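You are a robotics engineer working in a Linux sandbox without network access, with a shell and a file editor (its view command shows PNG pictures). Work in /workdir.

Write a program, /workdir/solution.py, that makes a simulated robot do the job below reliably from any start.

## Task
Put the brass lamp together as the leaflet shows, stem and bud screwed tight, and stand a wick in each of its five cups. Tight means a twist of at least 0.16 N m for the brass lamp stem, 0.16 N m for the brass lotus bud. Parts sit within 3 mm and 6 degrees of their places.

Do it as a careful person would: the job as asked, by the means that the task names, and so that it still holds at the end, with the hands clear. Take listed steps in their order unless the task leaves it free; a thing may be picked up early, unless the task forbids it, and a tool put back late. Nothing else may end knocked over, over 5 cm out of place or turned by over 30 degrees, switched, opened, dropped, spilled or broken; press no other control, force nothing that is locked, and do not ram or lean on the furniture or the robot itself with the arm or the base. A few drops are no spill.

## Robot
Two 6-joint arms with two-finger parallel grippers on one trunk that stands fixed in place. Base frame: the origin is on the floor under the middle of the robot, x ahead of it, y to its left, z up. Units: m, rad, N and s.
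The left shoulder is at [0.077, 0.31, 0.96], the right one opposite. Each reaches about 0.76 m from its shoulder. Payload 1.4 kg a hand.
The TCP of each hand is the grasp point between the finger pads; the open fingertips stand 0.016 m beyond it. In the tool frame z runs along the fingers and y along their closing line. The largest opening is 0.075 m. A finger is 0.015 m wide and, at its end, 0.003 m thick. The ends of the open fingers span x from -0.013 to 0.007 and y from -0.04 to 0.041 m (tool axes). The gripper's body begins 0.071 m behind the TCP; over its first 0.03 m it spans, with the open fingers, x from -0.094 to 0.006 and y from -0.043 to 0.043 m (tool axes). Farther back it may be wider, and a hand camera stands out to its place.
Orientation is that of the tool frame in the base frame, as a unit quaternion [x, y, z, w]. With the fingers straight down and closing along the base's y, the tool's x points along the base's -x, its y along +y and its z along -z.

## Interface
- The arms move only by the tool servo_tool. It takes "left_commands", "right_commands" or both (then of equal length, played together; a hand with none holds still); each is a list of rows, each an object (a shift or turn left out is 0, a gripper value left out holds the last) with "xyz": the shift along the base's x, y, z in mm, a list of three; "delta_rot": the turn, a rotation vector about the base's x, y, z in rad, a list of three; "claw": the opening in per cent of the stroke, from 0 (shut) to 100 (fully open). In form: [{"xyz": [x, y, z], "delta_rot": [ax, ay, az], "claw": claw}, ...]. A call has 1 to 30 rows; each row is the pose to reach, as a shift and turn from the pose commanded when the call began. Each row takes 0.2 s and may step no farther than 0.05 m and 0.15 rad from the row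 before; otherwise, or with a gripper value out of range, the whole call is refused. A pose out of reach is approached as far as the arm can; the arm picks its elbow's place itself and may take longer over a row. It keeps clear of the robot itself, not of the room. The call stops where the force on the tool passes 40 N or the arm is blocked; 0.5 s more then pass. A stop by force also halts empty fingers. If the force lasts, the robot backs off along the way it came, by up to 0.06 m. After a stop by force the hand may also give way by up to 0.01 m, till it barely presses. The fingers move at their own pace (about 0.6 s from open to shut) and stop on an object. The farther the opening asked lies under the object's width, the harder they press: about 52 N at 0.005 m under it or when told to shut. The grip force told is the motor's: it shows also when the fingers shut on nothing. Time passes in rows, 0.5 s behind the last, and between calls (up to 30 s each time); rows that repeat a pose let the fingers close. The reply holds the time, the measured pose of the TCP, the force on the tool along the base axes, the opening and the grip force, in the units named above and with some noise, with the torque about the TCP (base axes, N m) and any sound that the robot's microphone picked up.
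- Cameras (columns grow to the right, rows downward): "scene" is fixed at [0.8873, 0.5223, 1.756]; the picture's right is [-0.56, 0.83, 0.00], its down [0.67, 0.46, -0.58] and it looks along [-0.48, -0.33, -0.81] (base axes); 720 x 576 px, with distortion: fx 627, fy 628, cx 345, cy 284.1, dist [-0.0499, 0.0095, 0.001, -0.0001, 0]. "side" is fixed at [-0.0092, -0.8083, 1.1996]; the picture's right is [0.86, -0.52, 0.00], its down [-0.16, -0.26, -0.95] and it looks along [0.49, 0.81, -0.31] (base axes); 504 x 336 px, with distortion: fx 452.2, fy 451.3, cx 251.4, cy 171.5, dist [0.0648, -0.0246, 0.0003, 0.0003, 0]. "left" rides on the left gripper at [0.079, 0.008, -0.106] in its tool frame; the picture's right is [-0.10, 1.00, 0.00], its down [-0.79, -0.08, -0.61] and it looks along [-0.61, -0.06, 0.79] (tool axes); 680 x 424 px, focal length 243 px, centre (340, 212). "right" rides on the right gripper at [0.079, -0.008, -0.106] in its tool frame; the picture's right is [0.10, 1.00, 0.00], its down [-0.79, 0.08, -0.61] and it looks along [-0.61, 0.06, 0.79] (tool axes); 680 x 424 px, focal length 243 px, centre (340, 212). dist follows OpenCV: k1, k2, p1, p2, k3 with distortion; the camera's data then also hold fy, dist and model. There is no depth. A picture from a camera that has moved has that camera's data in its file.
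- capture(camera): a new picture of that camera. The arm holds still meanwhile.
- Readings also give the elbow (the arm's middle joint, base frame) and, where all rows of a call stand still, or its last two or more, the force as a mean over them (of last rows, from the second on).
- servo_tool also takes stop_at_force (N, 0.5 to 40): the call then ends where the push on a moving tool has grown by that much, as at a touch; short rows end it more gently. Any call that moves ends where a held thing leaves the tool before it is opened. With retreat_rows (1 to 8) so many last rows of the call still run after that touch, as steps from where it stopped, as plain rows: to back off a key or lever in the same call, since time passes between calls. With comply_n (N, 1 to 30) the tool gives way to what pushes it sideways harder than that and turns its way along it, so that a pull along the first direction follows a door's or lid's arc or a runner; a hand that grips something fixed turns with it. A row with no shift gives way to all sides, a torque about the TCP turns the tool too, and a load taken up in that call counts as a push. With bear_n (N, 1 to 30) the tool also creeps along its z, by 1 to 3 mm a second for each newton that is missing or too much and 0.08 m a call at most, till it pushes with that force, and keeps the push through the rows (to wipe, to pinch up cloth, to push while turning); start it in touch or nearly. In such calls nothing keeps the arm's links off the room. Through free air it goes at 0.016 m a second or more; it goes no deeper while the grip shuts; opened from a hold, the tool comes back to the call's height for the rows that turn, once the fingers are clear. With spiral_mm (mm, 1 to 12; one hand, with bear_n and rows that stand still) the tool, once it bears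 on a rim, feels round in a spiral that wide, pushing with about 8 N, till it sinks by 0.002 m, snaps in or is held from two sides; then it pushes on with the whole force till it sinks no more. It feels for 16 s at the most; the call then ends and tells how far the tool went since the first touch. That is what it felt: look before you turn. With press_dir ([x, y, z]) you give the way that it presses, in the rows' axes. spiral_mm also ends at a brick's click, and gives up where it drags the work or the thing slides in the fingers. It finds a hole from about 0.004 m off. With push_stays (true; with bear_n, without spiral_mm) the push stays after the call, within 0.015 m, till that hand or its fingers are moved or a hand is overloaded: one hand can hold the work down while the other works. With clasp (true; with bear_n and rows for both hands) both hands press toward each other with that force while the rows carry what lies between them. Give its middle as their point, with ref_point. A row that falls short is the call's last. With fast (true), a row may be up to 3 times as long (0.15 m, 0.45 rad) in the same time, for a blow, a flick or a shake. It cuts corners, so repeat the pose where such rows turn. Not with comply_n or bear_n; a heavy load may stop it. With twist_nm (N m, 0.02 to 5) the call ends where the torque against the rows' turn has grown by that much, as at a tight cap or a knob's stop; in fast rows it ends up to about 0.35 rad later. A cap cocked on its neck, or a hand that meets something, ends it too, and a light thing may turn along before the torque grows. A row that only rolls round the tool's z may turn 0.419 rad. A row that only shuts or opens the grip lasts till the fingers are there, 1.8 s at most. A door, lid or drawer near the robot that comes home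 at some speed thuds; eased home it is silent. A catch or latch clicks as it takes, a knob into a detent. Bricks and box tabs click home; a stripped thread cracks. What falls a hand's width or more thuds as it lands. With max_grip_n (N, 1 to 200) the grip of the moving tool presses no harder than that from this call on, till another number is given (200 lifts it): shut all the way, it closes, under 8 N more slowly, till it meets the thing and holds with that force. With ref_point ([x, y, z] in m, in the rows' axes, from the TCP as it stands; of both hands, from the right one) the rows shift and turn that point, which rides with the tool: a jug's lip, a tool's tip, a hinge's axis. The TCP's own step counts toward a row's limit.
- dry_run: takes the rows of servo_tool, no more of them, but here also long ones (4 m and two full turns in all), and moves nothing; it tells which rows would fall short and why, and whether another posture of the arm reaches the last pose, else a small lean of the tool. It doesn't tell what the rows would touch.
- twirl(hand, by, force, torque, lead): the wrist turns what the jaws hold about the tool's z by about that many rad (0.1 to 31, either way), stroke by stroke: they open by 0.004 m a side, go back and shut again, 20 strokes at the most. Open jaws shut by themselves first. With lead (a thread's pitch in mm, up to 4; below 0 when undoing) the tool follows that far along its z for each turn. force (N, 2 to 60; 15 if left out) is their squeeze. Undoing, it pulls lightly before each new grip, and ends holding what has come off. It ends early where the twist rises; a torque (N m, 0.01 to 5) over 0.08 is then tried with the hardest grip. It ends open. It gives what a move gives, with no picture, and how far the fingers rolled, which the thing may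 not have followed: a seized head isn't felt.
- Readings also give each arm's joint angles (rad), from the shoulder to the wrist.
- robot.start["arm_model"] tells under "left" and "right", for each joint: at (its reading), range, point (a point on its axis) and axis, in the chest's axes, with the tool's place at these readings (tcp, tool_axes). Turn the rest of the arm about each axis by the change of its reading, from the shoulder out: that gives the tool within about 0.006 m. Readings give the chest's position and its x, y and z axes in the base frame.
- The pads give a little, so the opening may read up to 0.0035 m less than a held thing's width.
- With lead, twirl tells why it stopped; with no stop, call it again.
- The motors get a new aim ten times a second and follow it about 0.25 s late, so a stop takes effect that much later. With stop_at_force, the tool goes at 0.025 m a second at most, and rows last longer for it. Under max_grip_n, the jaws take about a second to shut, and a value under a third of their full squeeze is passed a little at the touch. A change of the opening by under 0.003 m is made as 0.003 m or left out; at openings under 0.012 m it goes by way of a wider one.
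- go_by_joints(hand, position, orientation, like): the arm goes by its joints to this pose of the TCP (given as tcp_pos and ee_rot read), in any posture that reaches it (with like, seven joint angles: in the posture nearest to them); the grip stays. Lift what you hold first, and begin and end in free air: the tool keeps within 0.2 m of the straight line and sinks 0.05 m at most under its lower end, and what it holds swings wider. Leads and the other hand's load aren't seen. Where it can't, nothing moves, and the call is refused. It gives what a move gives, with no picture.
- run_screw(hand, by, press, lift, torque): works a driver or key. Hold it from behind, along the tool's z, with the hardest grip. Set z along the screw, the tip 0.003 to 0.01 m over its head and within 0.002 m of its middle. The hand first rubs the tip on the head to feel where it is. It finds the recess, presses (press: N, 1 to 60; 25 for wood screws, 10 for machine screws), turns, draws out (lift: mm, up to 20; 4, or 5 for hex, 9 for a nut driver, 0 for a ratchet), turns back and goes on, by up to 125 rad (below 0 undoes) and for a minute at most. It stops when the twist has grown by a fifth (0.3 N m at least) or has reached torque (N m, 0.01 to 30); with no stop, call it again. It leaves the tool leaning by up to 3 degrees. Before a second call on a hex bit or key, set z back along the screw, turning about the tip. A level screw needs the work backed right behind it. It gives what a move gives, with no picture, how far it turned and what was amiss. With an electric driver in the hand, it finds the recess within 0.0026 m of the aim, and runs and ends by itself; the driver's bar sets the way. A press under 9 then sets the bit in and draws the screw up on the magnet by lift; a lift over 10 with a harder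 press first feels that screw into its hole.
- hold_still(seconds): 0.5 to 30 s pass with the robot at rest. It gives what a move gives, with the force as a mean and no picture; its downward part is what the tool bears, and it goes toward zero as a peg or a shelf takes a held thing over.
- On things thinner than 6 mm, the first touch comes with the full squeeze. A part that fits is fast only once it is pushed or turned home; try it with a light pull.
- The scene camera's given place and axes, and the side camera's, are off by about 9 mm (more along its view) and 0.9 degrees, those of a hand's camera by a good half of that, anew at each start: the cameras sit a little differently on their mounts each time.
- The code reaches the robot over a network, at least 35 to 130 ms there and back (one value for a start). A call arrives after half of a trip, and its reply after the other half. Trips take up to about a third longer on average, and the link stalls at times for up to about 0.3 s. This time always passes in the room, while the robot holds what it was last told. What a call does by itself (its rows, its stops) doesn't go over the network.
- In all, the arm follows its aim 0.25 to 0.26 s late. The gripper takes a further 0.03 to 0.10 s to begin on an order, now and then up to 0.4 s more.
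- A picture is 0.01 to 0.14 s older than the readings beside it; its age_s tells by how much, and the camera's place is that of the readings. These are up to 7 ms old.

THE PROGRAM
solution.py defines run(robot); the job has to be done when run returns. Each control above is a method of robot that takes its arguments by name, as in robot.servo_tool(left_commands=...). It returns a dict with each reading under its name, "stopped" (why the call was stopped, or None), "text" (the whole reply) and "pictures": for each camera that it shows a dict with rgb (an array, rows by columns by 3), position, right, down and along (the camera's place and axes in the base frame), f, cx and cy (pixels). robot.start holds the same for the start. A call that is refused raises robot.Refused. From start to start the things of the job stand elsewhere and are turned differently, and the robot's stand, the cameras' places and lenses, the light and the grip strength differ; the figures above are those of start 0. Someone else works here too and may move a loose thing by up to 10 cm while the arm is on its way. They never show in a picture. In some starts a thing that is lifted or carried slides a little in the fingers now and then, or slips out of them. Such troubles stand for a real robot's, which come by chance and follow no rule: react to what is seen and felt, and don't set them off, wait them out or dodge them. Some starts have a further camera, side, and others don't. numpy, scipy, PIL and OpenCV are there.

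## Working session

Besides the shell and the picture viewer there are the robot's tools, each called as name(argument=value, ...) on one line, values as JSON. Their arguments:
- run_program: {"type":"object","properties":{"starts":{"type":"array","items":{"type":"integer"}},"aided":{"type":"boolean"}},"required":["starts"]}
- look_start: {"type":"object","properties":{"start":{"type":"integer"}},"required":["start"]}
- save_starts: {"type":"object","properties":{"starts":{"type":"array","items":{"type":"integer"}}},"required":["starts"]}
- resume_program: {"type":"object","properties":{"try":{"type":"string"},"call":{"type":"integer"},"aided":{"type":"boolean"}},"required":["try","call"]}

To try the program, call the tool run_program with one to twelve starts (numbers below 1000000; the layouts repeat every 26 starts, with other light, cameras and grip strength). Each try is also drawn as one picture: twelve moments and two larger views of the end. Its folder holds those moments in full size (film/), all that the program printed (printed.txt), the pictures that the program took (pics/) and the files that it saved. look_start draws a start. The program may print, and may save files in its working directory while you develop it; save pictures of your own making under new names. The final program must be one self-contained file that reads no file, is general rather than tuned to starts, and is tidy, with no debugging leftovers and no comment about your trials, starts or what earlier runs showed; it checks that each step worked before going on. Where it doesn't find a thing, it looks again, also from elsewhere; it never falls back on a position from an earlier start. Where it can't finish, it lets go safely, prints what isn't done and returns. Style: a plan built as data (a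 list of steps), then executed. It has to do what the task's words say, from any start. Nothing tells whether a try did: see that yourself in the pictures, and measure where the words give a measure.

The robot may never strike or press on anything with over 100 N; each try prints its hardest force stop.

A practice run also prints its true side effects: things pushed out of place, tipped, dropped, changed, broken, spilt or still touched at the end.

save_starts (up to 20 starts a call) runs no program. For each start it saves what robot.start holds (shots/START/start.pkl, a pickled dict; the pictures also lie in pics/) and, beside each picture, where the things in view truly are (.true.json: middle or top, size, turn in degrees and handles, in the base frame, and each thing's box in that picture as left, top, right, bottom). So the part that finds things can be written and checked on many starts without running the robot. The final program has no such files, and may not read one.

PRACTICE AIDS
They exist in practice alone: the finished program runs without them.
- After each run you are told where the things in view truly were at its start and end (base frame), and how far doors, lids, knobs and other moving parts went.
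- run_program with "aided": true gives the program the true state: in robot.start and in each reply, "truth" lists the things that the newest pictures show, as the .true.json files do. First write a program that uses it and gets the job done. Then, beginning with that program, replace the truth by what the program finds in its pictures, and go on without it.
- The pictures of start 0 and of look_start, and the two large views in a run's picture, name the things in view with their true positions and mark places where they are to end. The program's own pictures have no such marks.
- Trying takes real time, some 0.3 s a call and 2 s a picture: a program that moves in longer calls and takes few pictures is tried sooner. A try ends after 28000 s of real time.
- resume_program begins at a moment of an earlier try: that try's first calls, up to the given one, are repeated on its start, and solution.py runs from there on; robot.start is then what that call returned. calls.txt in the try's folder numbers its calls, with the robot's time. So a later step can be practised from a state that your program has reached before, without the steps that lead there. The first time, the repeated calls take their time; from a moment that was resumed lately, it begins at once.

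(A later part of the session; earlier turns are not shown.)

```bash
cd /workdir && for s in 0 6 7; do echo "== $s"; awk '/STEP stand the bud/,/STEP screw the bud/' runs/019_start$s/out.txt | grep -v "move\|approach\|spot\|checkp" | cut -c1-130 | head -40; done; for s in 0 1 2 3 4 6 7 9 12 20; do echo -n "$s: "; awk '/STEP put the dish/,/STEP stand the stem/' runs/019_start$s/out.txt | grep peck | cut -d' ' -f3- | cut -c1-32| tr '\n' ' ';  awk '/STEP put the ring/,/STEP stand the bud/' runs/019_start$s/out.txt | grep peck | cut -d' ' -f3- | cut -c1-32 | tr '\n' ' '; echo; done; grep -h peck runs/017_start*/out.txt | cut -c1-50 | tr '\n' ' '
```

```text
== 0
[282] STEP stand the bud on the stem t=None
[287] refind bud [ 3.1  1.6 -0.4 49.1 13.9 -1.5] tilt 92 match 0.47 colour 0.78 [82, 83]
[287] TROUBLE stand the bud on the stem the bud is no longer there
[295] seek bud [ 0.4741 -0.1258  0.7741] [(array([ 0.4735, -0.1249,  0.7752]), np.float64(0.8))]
[299] refind bud [-0.6  0.4  0.8 10.8  4.  -2.4] tilt 91 match 0.41 colour 0.86 [86, 87]
[299] TROUBLE stand the bud on the stem the bud is no longer there
[307] seek bud [ 0.4735 -0.1249  0.7752] []
[311] seek bud [ 0.4239 -0.1049  0.764 ] [(array([ 0.4746, -0.1239,  0.7748]), np.float64(0.62))]
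[315] refind bud [-1.3 -0.6  0.9 -1.7  0.3 -3.8] tilt 90 match 0.85 colour 0.90 [92, 93]
[315] route bud right 1.2 [[ 0.3304 -0.9077 -0.2588]
 [-0.0033  0.0091  0.0256]] 
[317] refind bud [ 0.1  0.2 -0.3  3.2  0.4  1.7] tilt 90 match 0.83 colour 0.85 [92, 93, 94]
[320] gripped bud 25.7 [-0.5  0.1 -1.   0.4  3.9  3. ]
[326] lamp [-2.6 -0.7 -1.1  1.7  0.8 -0.3] match 0.82 [95, 96]
[326] ring [0.9 0.7 0.3 1.6 0.4 2.5] match 0.73
[326] held bud [ -1.2  -0.4  -0.4   2.6 -10.1  -4.8] match 0.87 w 25.7 [95, 96]
[328] lamp [-0.2 -0.   0.4  2.6  0.9 -3. ] match 0.71 [95, 96, 97]
[328] ring [ 1.   0.6 -0.2 -1.7  0.2 -2.5] match 0.68
[328] held bud [-0.2 -0.3 -0.2 -0.6  6.4  0. ] match 0.73 w 25.7 [97]
[328] stud [-0.3 -0.1 -0.4 -2.6  6.1  1. ] 0.78
[332] peck [-3.8  4.6] [-0.5  6.5 -2. ] [-0.3 -0.4  1.1]
[333] peck [0. 0.] [ 3.2  2.4 -1.9] [-0.3  1.   1.1]
[334] peck [-1.  -0.5] [ 2.5  1.6 -2.1] [0.2 0.5 0.8]
[335] peck [ 1.5 -1. ] [ 4.   1.1 -2.1] [-0.3  0.7  1.7]
[336] peck [-0.5  2. ] [ 2.   4.7 -1.8] [0.6 0.5 2.5]
[337] peck [-0.5 -2.5] [ 2.7  0.  -1.9] [-0.5  0.9  1.8]
[338] peck [-2.5  0.5] [-0.7  1.3 -5.6] [-0.3 -0.8  2. ]
[338] seated [-0.7  1.3  6.4] [-0.3 -0.8  2. ]
[344] lamp [ 0.5 -0.5  0.8 -2.6 -2.  -1.8] match 0.83 [98, 99]
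[344] ring [ 0.9  0.7 -0.  -1.9  0.9 10.3] match 0.67
[344] seat bud [-0.1  0.1  0. ] tilt 0.2 match 0.81
[344] STEP screw the bud tight t=None
== 6
[281] STEP stand the bud on the stem t=None
[286] refind bud [ -0.4   2.8   0.7  -3.1  24.2 -67.2] tilt 92 match 0.14 colour 0.00 [81, 82]
[294] refind bud [ 0.1 -1.2 -1.1 16.8  2.9 10.7] tilt 95 match 0.92 colour 0.95 [83, 84]
[294] route bud right 2.0 [[-0.1736  0.9848  0.    ]
 [ 0.0023 -0.0128  0.023 ]] 
[296] refind bud [-0.2 -0.1 -0.1 -4.4  0.4 -6.4] tilt 96 match 0.92 colour 0.95 [83, 84, 85]
[300] gripped bud 25.6 [ 0.1  0.2  0.9 -3.   2.3  0.7]
[306] lamp [-2.5 -2.6  1.2 -8.4  4.9  3.1] match 0.72 [86, 87]
[306] ring [ 1.  -0.2  0.3 -2.4  5.5 -7.3] match 0.46
[306] held bud [ -0.6  -0.7   0.5 -11.    9.3   1.1] match 0.89 w 25.6 [86, 87]
[308] lamp [ 0.4  0.2 -0.5 -7.2  3.7 15. ] match 0.72 [86, 87, 88]
[308] ring [ 1.   0.   0.3 -0.9  1.6 -2.1] match 0.56
[308] held bud [ -0.4   0.    0.2  12.6 -24.4   0. ] match 0.92 w 25.6 [88]
[308] stud [-0.4 -0.  -0.  -5.7  6.6  0.5] 0.68
[311] peck [-4.6  3.8] [-3.2  5.9 -1.5] [ 0.2 -0.1  1.9]
[312] peck [0. 0.] [ 2.   1.5 -1.6] [-0.2  1.   0.9]
[313] peck [-1.  -0.5] [ 0.7  0.7 -1.5] [-0.6 -0.3  2. ]
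[314] peck [ 1.  -1.5] [ 1.8 -0.6 -5. ] [-0.5  0.   1.3]
[314] seated [ 1.8 -0.6  7. ] [-0.5  0.   1.3]
[320] lamp [ 0.9  1.6  1.4  3.9 -0.4 -4.1] match 0.71 [89, 90]
[320] ring [ 0.8  0.1  0.1 -7.4 12.5  7.2] match 0.48
[320] seat bud [0.3 0.1 0.3] tilt 0.8 match 0.69
[320] STEP screw the bud tight t=None
== 7
[262] STEP stand the bud on the stem t=None
[268] refind bud [ -1.5   3.4  -2.1 -24.5 -75.9 -38.2] tilt 89 match 0.46 colour 0.81 [75, 76]
[268] TROUBLE stand the bud on the stem the bud is no longer there
[276] seek bud [ 0.4834 -0.1872  0.7749] [(array([ 0.473 , -0.1864,  0.7844]), np.float64(0.56))]
[283] refind bud [   1.2    3.     0.   174.3 -152.7  177.9] tilt 56 match 0.24 colour 0.52 [79, 80]
[283] route bud right 1.1 [[ 0.866  -0.5     0.    ]
 [-0.0052  0.003   0.023 ]] 
[287] refind bud [  0.4   0.8   0.4   1.3   5.8 -11.4] tilt 91 match 0.64 colour 0.80 [79, 80, 81]
[290] gripped bud 25.7 [ 1.1  0.2 -1.1  0.9  1.1 -3.5]
[297] lamp [-2.2  1.4 -0.7 -5.2  2.9 -0.1] match 0.75 [82, 83]
[297] ring [ 0.9  0.   0.3 -1.1  4.2 -0.4] match 0.76
[297] held bud [  1.2  -0.6   1.8  37.1  -5.6 -20.8] match 0.94 w 25.7 [82, 83]
[299] lamp [-0.6 -1.2  0.3 -4.2  4.3 -0.4] match 0.79 [82, 83, 84]
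[299] ring [ 1.1  0.7  0.1 -0.2  4.  -0.7] match 0.75
[299] held bud [-0.2 -0.3 -0.1  6.4 -7.7 -0. ] match 0.89 w 25.7 [84]
[299] stud [ 0.2  1.1 -0.2  2.   4.9 -1. ] 0.81
[303] peck [-4.6  3.9] [-1.7  4.5 -1.1] [-0.5 -1.   2.2]
[304] peck [0. 0.] [ 2.3  0.2 -4.3] [0.3 0.7 1.4]
[304] seated [2.3 0.2 7.7] [0.3 0.7 1.4]
[310] lamp [ 1.3  0.9  1.4  0.9  1.  -0.4] match 0.82 [85, 86]
[310] ring [ 0.6  0.6  0.3  9.1 -0.1  1.9] match 0.64
[310] seat bud [0.  0.1 0.1] tilt 0.3 match 0.83
[310] STEP screw the bud tight t=None
0: [0. 0.] [ -0.4   0.1 -14.2] [-0. [0. 0.] [ 7.9 -2.3 -1.2] [0.2 0. [-1.  -0.5] [ 0.6 -1.  -2.4] [-2 [0.5 1.5] [ 8.2 -0.9 -1.4] [-0.5 [-2.   1.5] [ -1.5   1.2 -12.2]  
1: [0. 0.] [ 1.3 -0.1 -1.7] [ 4.5 - [-1.5  0. ] [ -1.1   0.2 -13.2]  
2: [0. 0.] [ -0.1  -0.7 -12.6] [-0. 
3: [0. 0.] [ 0.5  1.7 -1. ] [-1.8 - [-1. -1.] [ -1.2  -0.3 -14.4] [  
4: [0. 0.] [ 1.7 -0.4 -1.7] [-0.5   [-1.5  0. ] [ -1.2   0.3 -12.9]  [0. 0.] [ -0.2   1.3 -14.8] [ 0. 
6: [0. 0.] [ -0.2  -0.5 -12.7] [ 0. [0. 0.] [ -0.   -1.7 -12. ] [-0. 
7: [0. 0.] [  1.   -0.1 -10.4] [ 0. [0. 0.] [  0.2  -0.3 -13. ] [ 0. 
9: [0. 0.] [ 0.6  1.8 -7.1] [ 1.  - [-1. -1.] [ -0.1   1.3 -13.4] [  
12: [0. 0.] [  0.2  -0.1 -10.6] [ 0. [0. 0.] [  0.4  -1.3 -12.9] [-0. 
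20: [0. 0.] [ -0.3   0.3 -14.6] [1.4 
[60] peck [0. 0.] [ -0.9  -0.1 -14. ] [0.6 0.  0.  [91] peck [0. 0.] [ 3.3  4.  -1.2] [ 0.2 -0.6  0.3 [92] peck [-1.  -0.5] [ 5.   5.1 -0.9] [ 2.4  1.2  [93] peck [1.5 0.5] [ 4.7  3.7 -1.3] [-0.7 -0.8 -0 [94] peck [-0.5  2. ] [ 6.7  8.2 -0.5] [2.2 2.5 0. [95] peck [ 1. -2.] [ 7.1  3.9 -0.9] [3.9 3.3 0.3] [96] peck [-2.5  0.5] [ 0.   2.4 -9.1] [0.7 0.8 1. [380] peck [0. 0.] [ 6.2 -1.3 -1.3] [-0.4 -0.3  4. [381] peck [-1.  -0.5] [ 6.6 -2.2 -1.4] [1.  0.4 3 [382] peck [1.5 0.5] [ 7.8 -1.2 -1.4] [ 0.3 -0.5   [383] peck [-0.5  2. ] [ 7.6 -0.2 -1.3] [ 0.7 -0.8 [384] peck [ 1. -2.] [ 7.2 -3.  -1.3] [0.6 0.8 4.1 [385] peck [-2.5  0.5] [ -2.2  -0.  -11.3] [-0.4   [443] peck [0. 0.] [ 1.5  2.8 -2.8] [-1.6 -0.6  1. [444] peck [-0.5 -1. ] [ 2.2  3.1 -2.5] [0.3 0.1 1 [445] peck [-1.   1.5] [ 1.   4.4 -2.3] [-0.1  0.1 [446] peck [1.5 0. ] [ 3.1  2.4 -2.2] [-0.5  0.7   [447] peck [-2.5 -0.5] [ 1.   4.4 -1.8] [1.6 1.6 1 [448] peck [ 1. -2.] [ 3.6  1.  -2.4] [-0.2  0.4   [449] peck [-1.5 -2.5] [ 2.3  1.5 -2.1] [1.4 0.5 1 [450] peck [-1.5  2. ] [ 0.4  5.1 -2.4] [ 0.1 -0.1 [451] peck [ 2.5 -1.5] [ 4.7  1.5 -2.3] [-0.8  0.3 [452] peck [0. 1.] [ 1.8  4.1 -2.2] [0.9 0.4 1.8] [453] peck [-3.5  1. ] [-0.2  6.5 -2.3] [1.8 2.4 3 [454] peck [ 0.5 -3.5] [ 3.6  0.7 -2.2] [0.3 1.2 1 [455] peck [-3. -2.] [ 0.5  2.8 -2.4] [ 0.3 -0.7   [456] peck [-2.5  3.5] [-1.   6.9 -2.3] [ 0.  -0.3 [457] peck [ 3. -3.] [ 5.5  1.6 -2. ] [0.2 1.2 2.3 [458] peck [-1.5 -0.5] [ 1.2  3.4 -2.4] [ 0.4 -0.6 [459] peck [-1.5 -4. ] [ 1.7  1.  -2.2] [0.9 0.9 1 [460] peck [-5.  -0.5] [-1.8  3.4 -2.5] [0.6 0.7 2 [461] peck [ 4.5 -1.5] [ 5.9  1.9 -1.7] [-0.4 -0.3 [462] peck [ 0.5 -1.5] [ 3.6  2.3 -2.3] [0.5 0.7 2 [582] peck [0. 0.] [ 1.4  1.9 -1.3] [0.4 0.1 2.4] [583] peck [-0.5 -1. ] [ 1.8  1.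  -1.8] [ 0.7 -0.5 [584] peck [-1.5  1. ] [ 0.   2.6 -1.9] [ 0.  -0.3 [585] peck [ 1.5 -1.5] [ 2.8  0.7 -1.9] [-0.9 -0.6 [586] peck [-2.  -1.5] [ 0.3  1.1 -1.6] [ 0.9 -0.3 [587] peck [ 0. -3.] [ 1.8 -0.3 -1.7] [ 0.3 -1.    [588] peck [-3.   0.5] [-0.9  2.6 -2. ] [ 1.8 -0.1 [589] peck [ 2.5 -2.5] [ 3.9 -0.6 -1.6] [1.2 1.1 1 [590] peck [-2.5 -2.5] [-0.9 -1.  -5.2] [3.2 2.  0 [626] peck [0. 0.] [ 0.  -0.3 -2.8] [ 1.1 -0.9  7. [627] peck [0. 2.] [ 1.1  1.9 -6. ] [0.6 0.  6. ] [113] peck [0. 0.] [ -0.   -0.4 -13.4] [-0.7 -0.9  [186] peck [0. 0.] [ 6.5  0.2 -2.3] [1.8 0.8 7.1] [187] peck [-1.  -0.5] [ 0.8 -0.5 -1.9] [ 1.7 -0.1 [188] peck [0. 2.] [ 2.3  1.5 -2.2] [0.1 0.3 8.6] [189] peck [ 0.  -2.5] [ 2.2 -3.1 -2. ] [0.7 0.1 8 [190] peck [-2.  1.] [-0.9  0.5 -2. ] [1.6 1.6 9.  [191] peck [ 2.5 -0.5] [ -1.2  -1.8 -10. ] [-1.5 - [334] peck [0. 0.] [ -1.6   0.1 -12.4] [-0.3 -0.5  [392] peck [0. 0.] [ 1.6 -0.9 -5.4] [-2.2 -2.5  3. [87] peck [0. 0.] [ 0.  -0.5 -9.8] [ 0.  -0.2 -0.9 [116] peck [0. 0.] [ 1.6  0.6 -8. ] [ 0.3 -0.1  2. [307] peck [0. 0.] [ -0.6   0.2 -13. ] [-0.1 -0.1  [369] peck [0. 0.] [-0.2  0.3 -5.5] [ 2.9 -1.7  7. 
```

```bash
cd /workdir && ls && wc -l dev/src/*.py
```

```text
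dev
layouts.txt
pics
runs
shots
solution.py
start0
v
  107 dev/src/00_head.py
  208 dev/src/10_arm.py
  137 dev/src/20_view.py
  159 dev/src/30_calibration.py
  200 dev/src/40_shapes.py
  202 dev/src/50_scene.py
  168 dev/src/60_planning.py
   81 dev/src/65_paths.py
  487 dev/src/70_job.py
 1749 total
```

```bash
cd /workdir && cat dev/src/00_head.py dev/src/10_arm.py
```

```text
"""Assemble the five-wick brass lamp: foot, dish, stem, ring, bud and five wicks.

The arms' readings are some millimetres and degrees off, so each hand first calibrates
itself against the counter with its own camera.  Parts are then found by fitting their
outlines in pictures, looked at again before each grip and in the hand before each
placing, and every step is checked.  Poses are 4x4 matrices in the base frame; units are
m, rad and N.
"""
from contextlib import suppress
from copy import copy
from dataclasses import dataclass
from functools import cache, cached_property
from itertools import combinations

import cv2
import numpy as np
from scipy import linalg, ndimage
from scipy.sparse.csgraph import shortest_path
from scipy.spatial.transform import Rotation

MM, DEG = 1e-3, np.pi / 180
UP = np.array([0.0, 0.0, 1.0])
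TABLE, MAT, BOARD = 0.750, 0.756, 0.764  # heights of the counter, the mat and the parts board


class Trouble(Exception):
    """Something did not work out; the step may be tried afresh."""


def note(*words):
    """Hook for tracing."""


# ---------------------------------------------------------------- geometry

def turn(axis, angle):
    """Pose(s) turned about the x, y or z axis."""
    angle = np.asarray(angle, float)
    i, j = {"x": (1, 2), "y": (2, 0), "z": (0, 1)}[axis]
    pose = np.broadcast_to(np.eye(4), angle.shape + (4, 4)).copy()
    pose[..., i, i] = pose[..., j, j] = np.cos(angle)
    pose[..., j, i], pose[..., i, j] = np.sin(angle), -np.sin(angle)
    return pose


def shift(x=0.0, y=0.0, z=0.0):
    """Pose(s) shifted along the axes."""
    offset = np.stack(np.broadcast_arrays(x, y, z), -1)
    pose = np.broadcast_to(np.eye(4), offset.shape[:-1] + (4, 4)).copy()
    pose[..., :3, 3] = offset
    return pose


def make_pose(position, rotation):
    pose = shift(*np.transpose(position))
    pose[..., :3, :3] = rotation
    return pose


def inverse(pose):
    return np.linalg.inv(pose)


def transform(pose, points):
    return points @ np.swapaxes(pose[..., :3, :3], -1, -2) + (pose[..., None, :3, 3] if pose.ndim > 2 else pose[:3, 3])


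def nudged(pose, twist):
    """The pose shifted by twist[:3] and turned about its own origin by twist[3:]; several twists give several poses."""
    return make_pose(pose[:3, 3] + twist[..., :3], Rotation.from_rotvec(twist[..., 3:]).as_matrix() @ pose[:3, :3])


def twist_between(start, end):
    return np.r_[end[:3, 3] - start[:3, 3], Rotation.from_matrix(end[:3, :3] @ start[:3, :3].T).as_rotvec()]


def straight(start, end, step=25 * MM, turn_step=0.1):
    """Poses along the straight line from start (left out) to end."""
    twist = twist_between(start, end)
    count = int(max(norm(twist[:3]) / step, norm(twist[3:]) / turn_step)) + 1
    return nudged(start, np.linspace(0, twist, count + 1)[1:])


def norm(vectors):
    return np.linalg.norm(vectors, axis=-1)


def unit(vectors):
    return vectors / np.maximum(norm(vectors), 1e-12)[..., None]


def grid(low, high, step):
    return np.stack(np.meshgrid(*(np.arange(a, b + 1e-6, step) for a, b in zip(low, high)), indexing="ij"), -1)


def along(position, axis):
    """A pose at this position whose z runs along the axis."""
    axis = unit(np.asarray(axis, float))
    return shift(*position) @ turn("z", np.arctan2(axis[1], axis[0])) @ turn("y", np.arccos(np.clip(axis[2], -1, 1)))


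FINGERS_DOWN = turn("y", np.pi)


def tool_pose(x, y, z, yaw=0.0, pitch=0.0, roll=0.0):
    """Fingers down, leaning by pitch toward the heading yaw, rolled about their own line."""
    return shift(x, y, z) @ turn("z", yaw) @ turn("y", -np.asarray(pitch)) @ FINGERS_DOWN @ turn("z", roll)


# ---------------------------------------------------------------- arms

SHOULDER, UPPER_ARM, FOREARM, WRIST = 0.02, 0.264, (0.245, 0.06), 0.074
TCP_OFFSET = np.array([0.044, 0.0, 0.1663])
ELBOW_BEND = np.arctan2(*FOREARM)
JOINT_ZERO = np.array([0, 0, 1, 1, 1, 0]) * np.pi / 2
JOINT_AXES = [2, 1, 1, 1, 0, 2]
LINK_MASSES = np.array([0.0, 1.2, 1.0, 0.45, 0.4, 0.7])
SAG = np.array([0.0, 0.04, 0.04, 0.33, 0.5, 0.0]) * DEG  # give of each joint per N m
PLAY = np.array([0.15, 0.02, 0.03, 0.03, 0.04, 0.03]) * DEG  # half the backlash
FRICTION_LAG = np.array([5.0, 12.5, 9.9, 8.0, 8.0, 7.0]) * 1e-3  # how far a joint trails its aim
STIFFNESS = np.array([80.0, 80.0, 80.0, 10.0, 10.0, 10.0])  # N m / rad
STAND_LEAN = shift(0.06, 0, 0.96) @ turn("y", -0.56 * DEG) @ shift(-0.06, 0, -0.96)  # the readings leave it out
MAX_OPENING = 0.075


class Arm:
    """One arm: its kinematics, its calibration, and moves given in true poses."""

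    def __init__(self, robot, name):
        self.robot, self.name = robot, name
        self.side = 1 if name == "left" else -1
        self.base = np.array([0.06, 0.3 * self.side, 0.96])
        self.signs = np.array([-self.side, 1, 1, 1, self.side, -self.side])
        model = robot.start["arm_model"][name]
        limits = (np.delete(model["range"], 2, 0) - JOINT_ZERO[:, None]) * self.signs[:, None]
        self.low, self.high = limits.min(1), limits.max(1)
        self.low[2] = 0.15 - ELBOW_BEND
        self.offset, self.play, self.motors = np.zeros(6), np.zeros(6), None
        self.burden, self.burden_point = np.zeros(6), np.zeros(3)  # the wrench on the hand, and where in the tool frame
        self.held = None  # the part in the hand, with its pose in the tool frame
        self.take_reading(robot.start)
        self.aim, self.moves_since_stop = self.motors.copy(), 50
        camera = self.picture = robot.start["pictures"][name]
        axes = Rotation.from_matrix(np.array([camera["right"], camera["down"], camera["along"]]).T)
        self.mount = inverse(self.as_read(self.motors)) @ make_pose(camera["position"], axes.as_matrix())

    def frames(self, joints):
        """The frames of the six links and of the tool."""
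        a = np.moveaxis(joints, -1, 0)
        links = [STAND_LEAN @ shift(*self.base) @ turn("z", a[0]), shift(SHOULDER) @ turn("y", a[1]),
                 shift(z=UPPER_ARM) @ turn("y", a[2]), shift(FOREARM[0], 0, FOREARM[1]) @ turn("y", a[3]),
                 shift(z=-WRIST) @ turn("x", a[4]), FINGERS_DOWN @ turn("z", a[5]), shift(*TCP_OFFSET)]
        for i in range(1, 7):
            links[i] = links[i - 1] @ links[i]
        return links

    def forward(self, joints):
        return self.frames(joints)[-1]

    def as_read(self, motors):
        return inverse(STAND_LEAN) @ self.forward(motors)

    def backward(self, poses):
        """Joint angles for tool poses, and how far they stay inside their limits (below 0: out of reach)."""
        poses = inverse(STAND_LEAN) @ poses
        wrist = poses[..., :3, 3] - poses[..., :3, :3] @ TCP_OFFSET - self.base
        heading = np.arctan2(wrist[..., 1], wrist[..., 0])
        rest = turn("z", -heading) @ poses
        pitch = np.arctan2(-rest[..., 0, 2], -rest[..., 2, 2])
        out = norm(wrist[..., :2]) - SHOULDER + WRIST * np.sin(pitch)
        rise = wrist[..., 2] + WRIST * np.cos(pitch)
        forearm = np.hypot(*FOREARM)
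        cosine = (out ** 2 + rise ** 2 - UPPER_ARM ** 2 - forearm ** 2) / (2 * UPPER_ARM * forearm)
        bend = np.arccos(np.clip(cosine, -1, 1))
        shoulder = np.arctan2(out, rise) - np.arctan2(forearm * np.sin(bend), UPPER_ARM + forearm * np.cos(bend))
        elbow = bend - ELBOW_BEND
        joints = np.stack([heading, shoulder, elbow, pitch - shoulder - elbow,
                           np.arcsin(np.clip(rest[..., 1, 2], -1, 1)),
                           np.arctan2(rest[..., 1, 0], rest[..., 1, 1])], -1)
        slack = np.minimum(joints - self.offset - self.low, self.high - joints + self.offset).min(-1)
        return joints, slack

    def jacobian(self, joints, point=None):
        """Shift of a point on the hand (the TCP if none is given) and turn of the hand, per joint."""
        frames = self.frames(joints)
        point = frames[-1][:3, 3] if point is None else point
        axes = np.array([frame[:3, k] for frame, k in zip(frames, JOINT_AXES)])
        pivots = np.array([frame[:3, 3] for frame in frames[:6]])
        return np.vstack([np.cross(axes, point - pivots).T, axes.T])

    def sag(self, joints):
        frames = self.frames(joints)
        pivots = np.array([frame[:3, 3] for frame in frames[:6]])
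        centres = [pivots[0], pivots[1:3].mean(0), pivots[2:4].mean(0), pivots[4], pivots[4] + 0.035 * frames[5][:3, 2],
                   transform(frames[6], np.array([-0.04, 0, -0.09]))]
        weights = -9.8 * LINK_MASSES[:, None] * UP
        return SAG * (self.strain(joints) + [np.cross(centres[j:] - pivots[j], weights[j:]).sum(0) @ frames[j][:3, JOINT_AXES[j]]
                                             for j in range(6)])

    def strain(self, joints):
        """The torques that the burden puts on the joints."""
        return self.burden @ self.jacobian(joints, transform(self.forward(joints), self.burden_point))

    def take_reading(self, reply):
        motors = (np.delete(reply[self.name + "_joint angles"], 2) - JOINT_ZERO) * self.signs
        slope = self.jacobian(motors)[:3]
        miss = reply[self.name + "_tcp_pos"] - self.as_read(motors)[:3, 3]
        motors += slope.T @ np.linalg.solve(slope @ slope.T + 0.01 * np.eye(3), miss)
        if self.motors is not None:
            self.pass_through(motors)
        self.motors = motors
        self.width = reply[self.name + "_grip_width"]
        self.force = np.array(reply[self.name + "_ft_force"])
        self.moment = np.array(reply[self.name + "_moment"])

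    def pass_through(self, motors):
        """Follow the backlash while the motors go to these angles."""
        self.play = np.clip(self.play - (motors - self.motors), -PLAY, PLAY)
        self.motors = motors

    @property
    def joints(self):
        return self.motors + self.offset + self.sag(self.motors) + self.play

    @property
    def pose(self):
        return self.forward(self.joints)

    def send(self, aims, opening=None, **options):
        """Play joint aims as servo rows, in as many calls as it takes."""
        aims, claw = list(aims), {} if opening is None else {"claw": float(np.clip(100 * opening / MAX_OPENING, 0, 100))}
        while aims:
            start, batch, twists = self.as_read(self.aim), [self.aim], [np.zeros(6)]
            while aims and len(batch) <= 30 and norm(twists[-1][3:]) < 2:
                twist = twist_between(start, self.as_read(aims[0]))
                if (norm((twist - twists[-1]).reshape(2, 3)) > (0.048, 0.145)).any():
                    aims.insert(0, (batch[-1] + aims[0]) / 2)
                else:
                    batch.append(aims.pop(0))
                    twists.append(twist)
            rows = [{"xyz": (twist[:3] / MM).tolist(), "delta_rot": twist[3:].tolist(), **claw} for twist in twists[1:]]
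            try:
                reply = self.robot.servo_tool(**{self.name + "_commands": rows}, **options)
            except self.robot.Refused as refusal:
                raise Trouble(f"a move was refused: {refusal}") from refusal
            stop = reply["stopped"] or next((text for key, text in reply.items() if "out of reach" in key), None)
            for aim in [] if stop else batch[1:-1]:
                aim = aim + self.strain(aim) / STIFFNESS
                self.pass_through(np.clip(self.motors, aim - FRICTION_LAG, aim + FRICTION_LAG))
            self.aim = batch[-1]
            self.take_reading(reply)
            if stop:
                self.aim, self.moves_since_stop = self.motors.copy(), 0
                raise Trouble(f"the arm was stopped: {stop}")

    def trim(self, way):
        """A stop leaves the commanded pose a little unsure; learn it from where a free move has ended."""
        self.moves_since_stop += 1
        surplus = self.motors - self.aim - self.strain(self.joints) / STIFFNESS + np.sign(way) * FRICTION_LAG
        self.aim = self.aim + (abs(way) > 0.05) * np.clip(surplus, -0.02, 0.02) / self.moves_since_stop

    def aims_for(self, path):
        """Motor aims that take the links through these true joint angles in spite of friction and play."""
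        aims, before = [], self.joints
        for joints in path:
            way = np.clip((joints - before) / 1.5e-3, -1, 1)
            aims.append(joints - self.offset - self.sag(joints) - self.strain(joints) / STIFFNESS + way * (FRICTION_LAG + PLAY) - (1 - abs(way)) * self.play)
            before = joints
        return aims

    def run(self, path, opening=None):
        """Move through these true joint angles."""
        aims = self.aims_for(path)
        self.send(aims + aims[-1:], opening)

    def follow(self, poses):
        path, slack = self.backward(np.asarray(poses))
        if slack.min() < -0.02:
            raise Trouble("a pose is out of reach")
        self.run(path)

    def withdraw(self, goal):
        """Go straight toward the goal, as far as the joints allow."""
        path, slack = self.backward(straight(self.pose, goal, 7 * MM))
        within = np.minimum.accumulate(slack) > min(slack[0], 0.02) - 0.01
        self.run(path[within])

    def approach(self, goal, back, tolerance=1.0 * MM):
        """Come straight onto the goal from this far back, again if need be; gives the pose that had to be asked for."""
        asked = goal
        for _ in range(3):
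            start = shift(*back) @ asked
            self.follow([*straight(self.pose, start, 10 * MM), *straight(start, asked, 4 * MM)])
            miss = twist_between(self.pose, goal)
            note("approach", (miss * 1e3).round(1))
            if norm(miss[:3]) > 9 * MM:
                raise Trouble("the hand is blocked")
            asked, back = nudged(asked, miss), unit(back) * min(norm(back), 20 * MM)
            if norm(miss[:3]) < tolerance:
                break
        return asked

    def grip(self, opening, force=200):
        self.send([self.aim], opening, max_grip_n=force)

    def bear(self, weight, opening=None):
        """Brace the arm, where it is, for this downward force on the hand; then open the hand, if asked."""
        self.burden = np.r_[-weight * UP, 0, 0, 0]
        self.send([self.motors - self.strain(self.joints) / STIFFNESS])
        if opening:
            self.grip(opening)

    def look(self):
        self.picture = self.robot.capture(camera=self.name)["pictures"][self.name]
        return View(self, self.picture)
```

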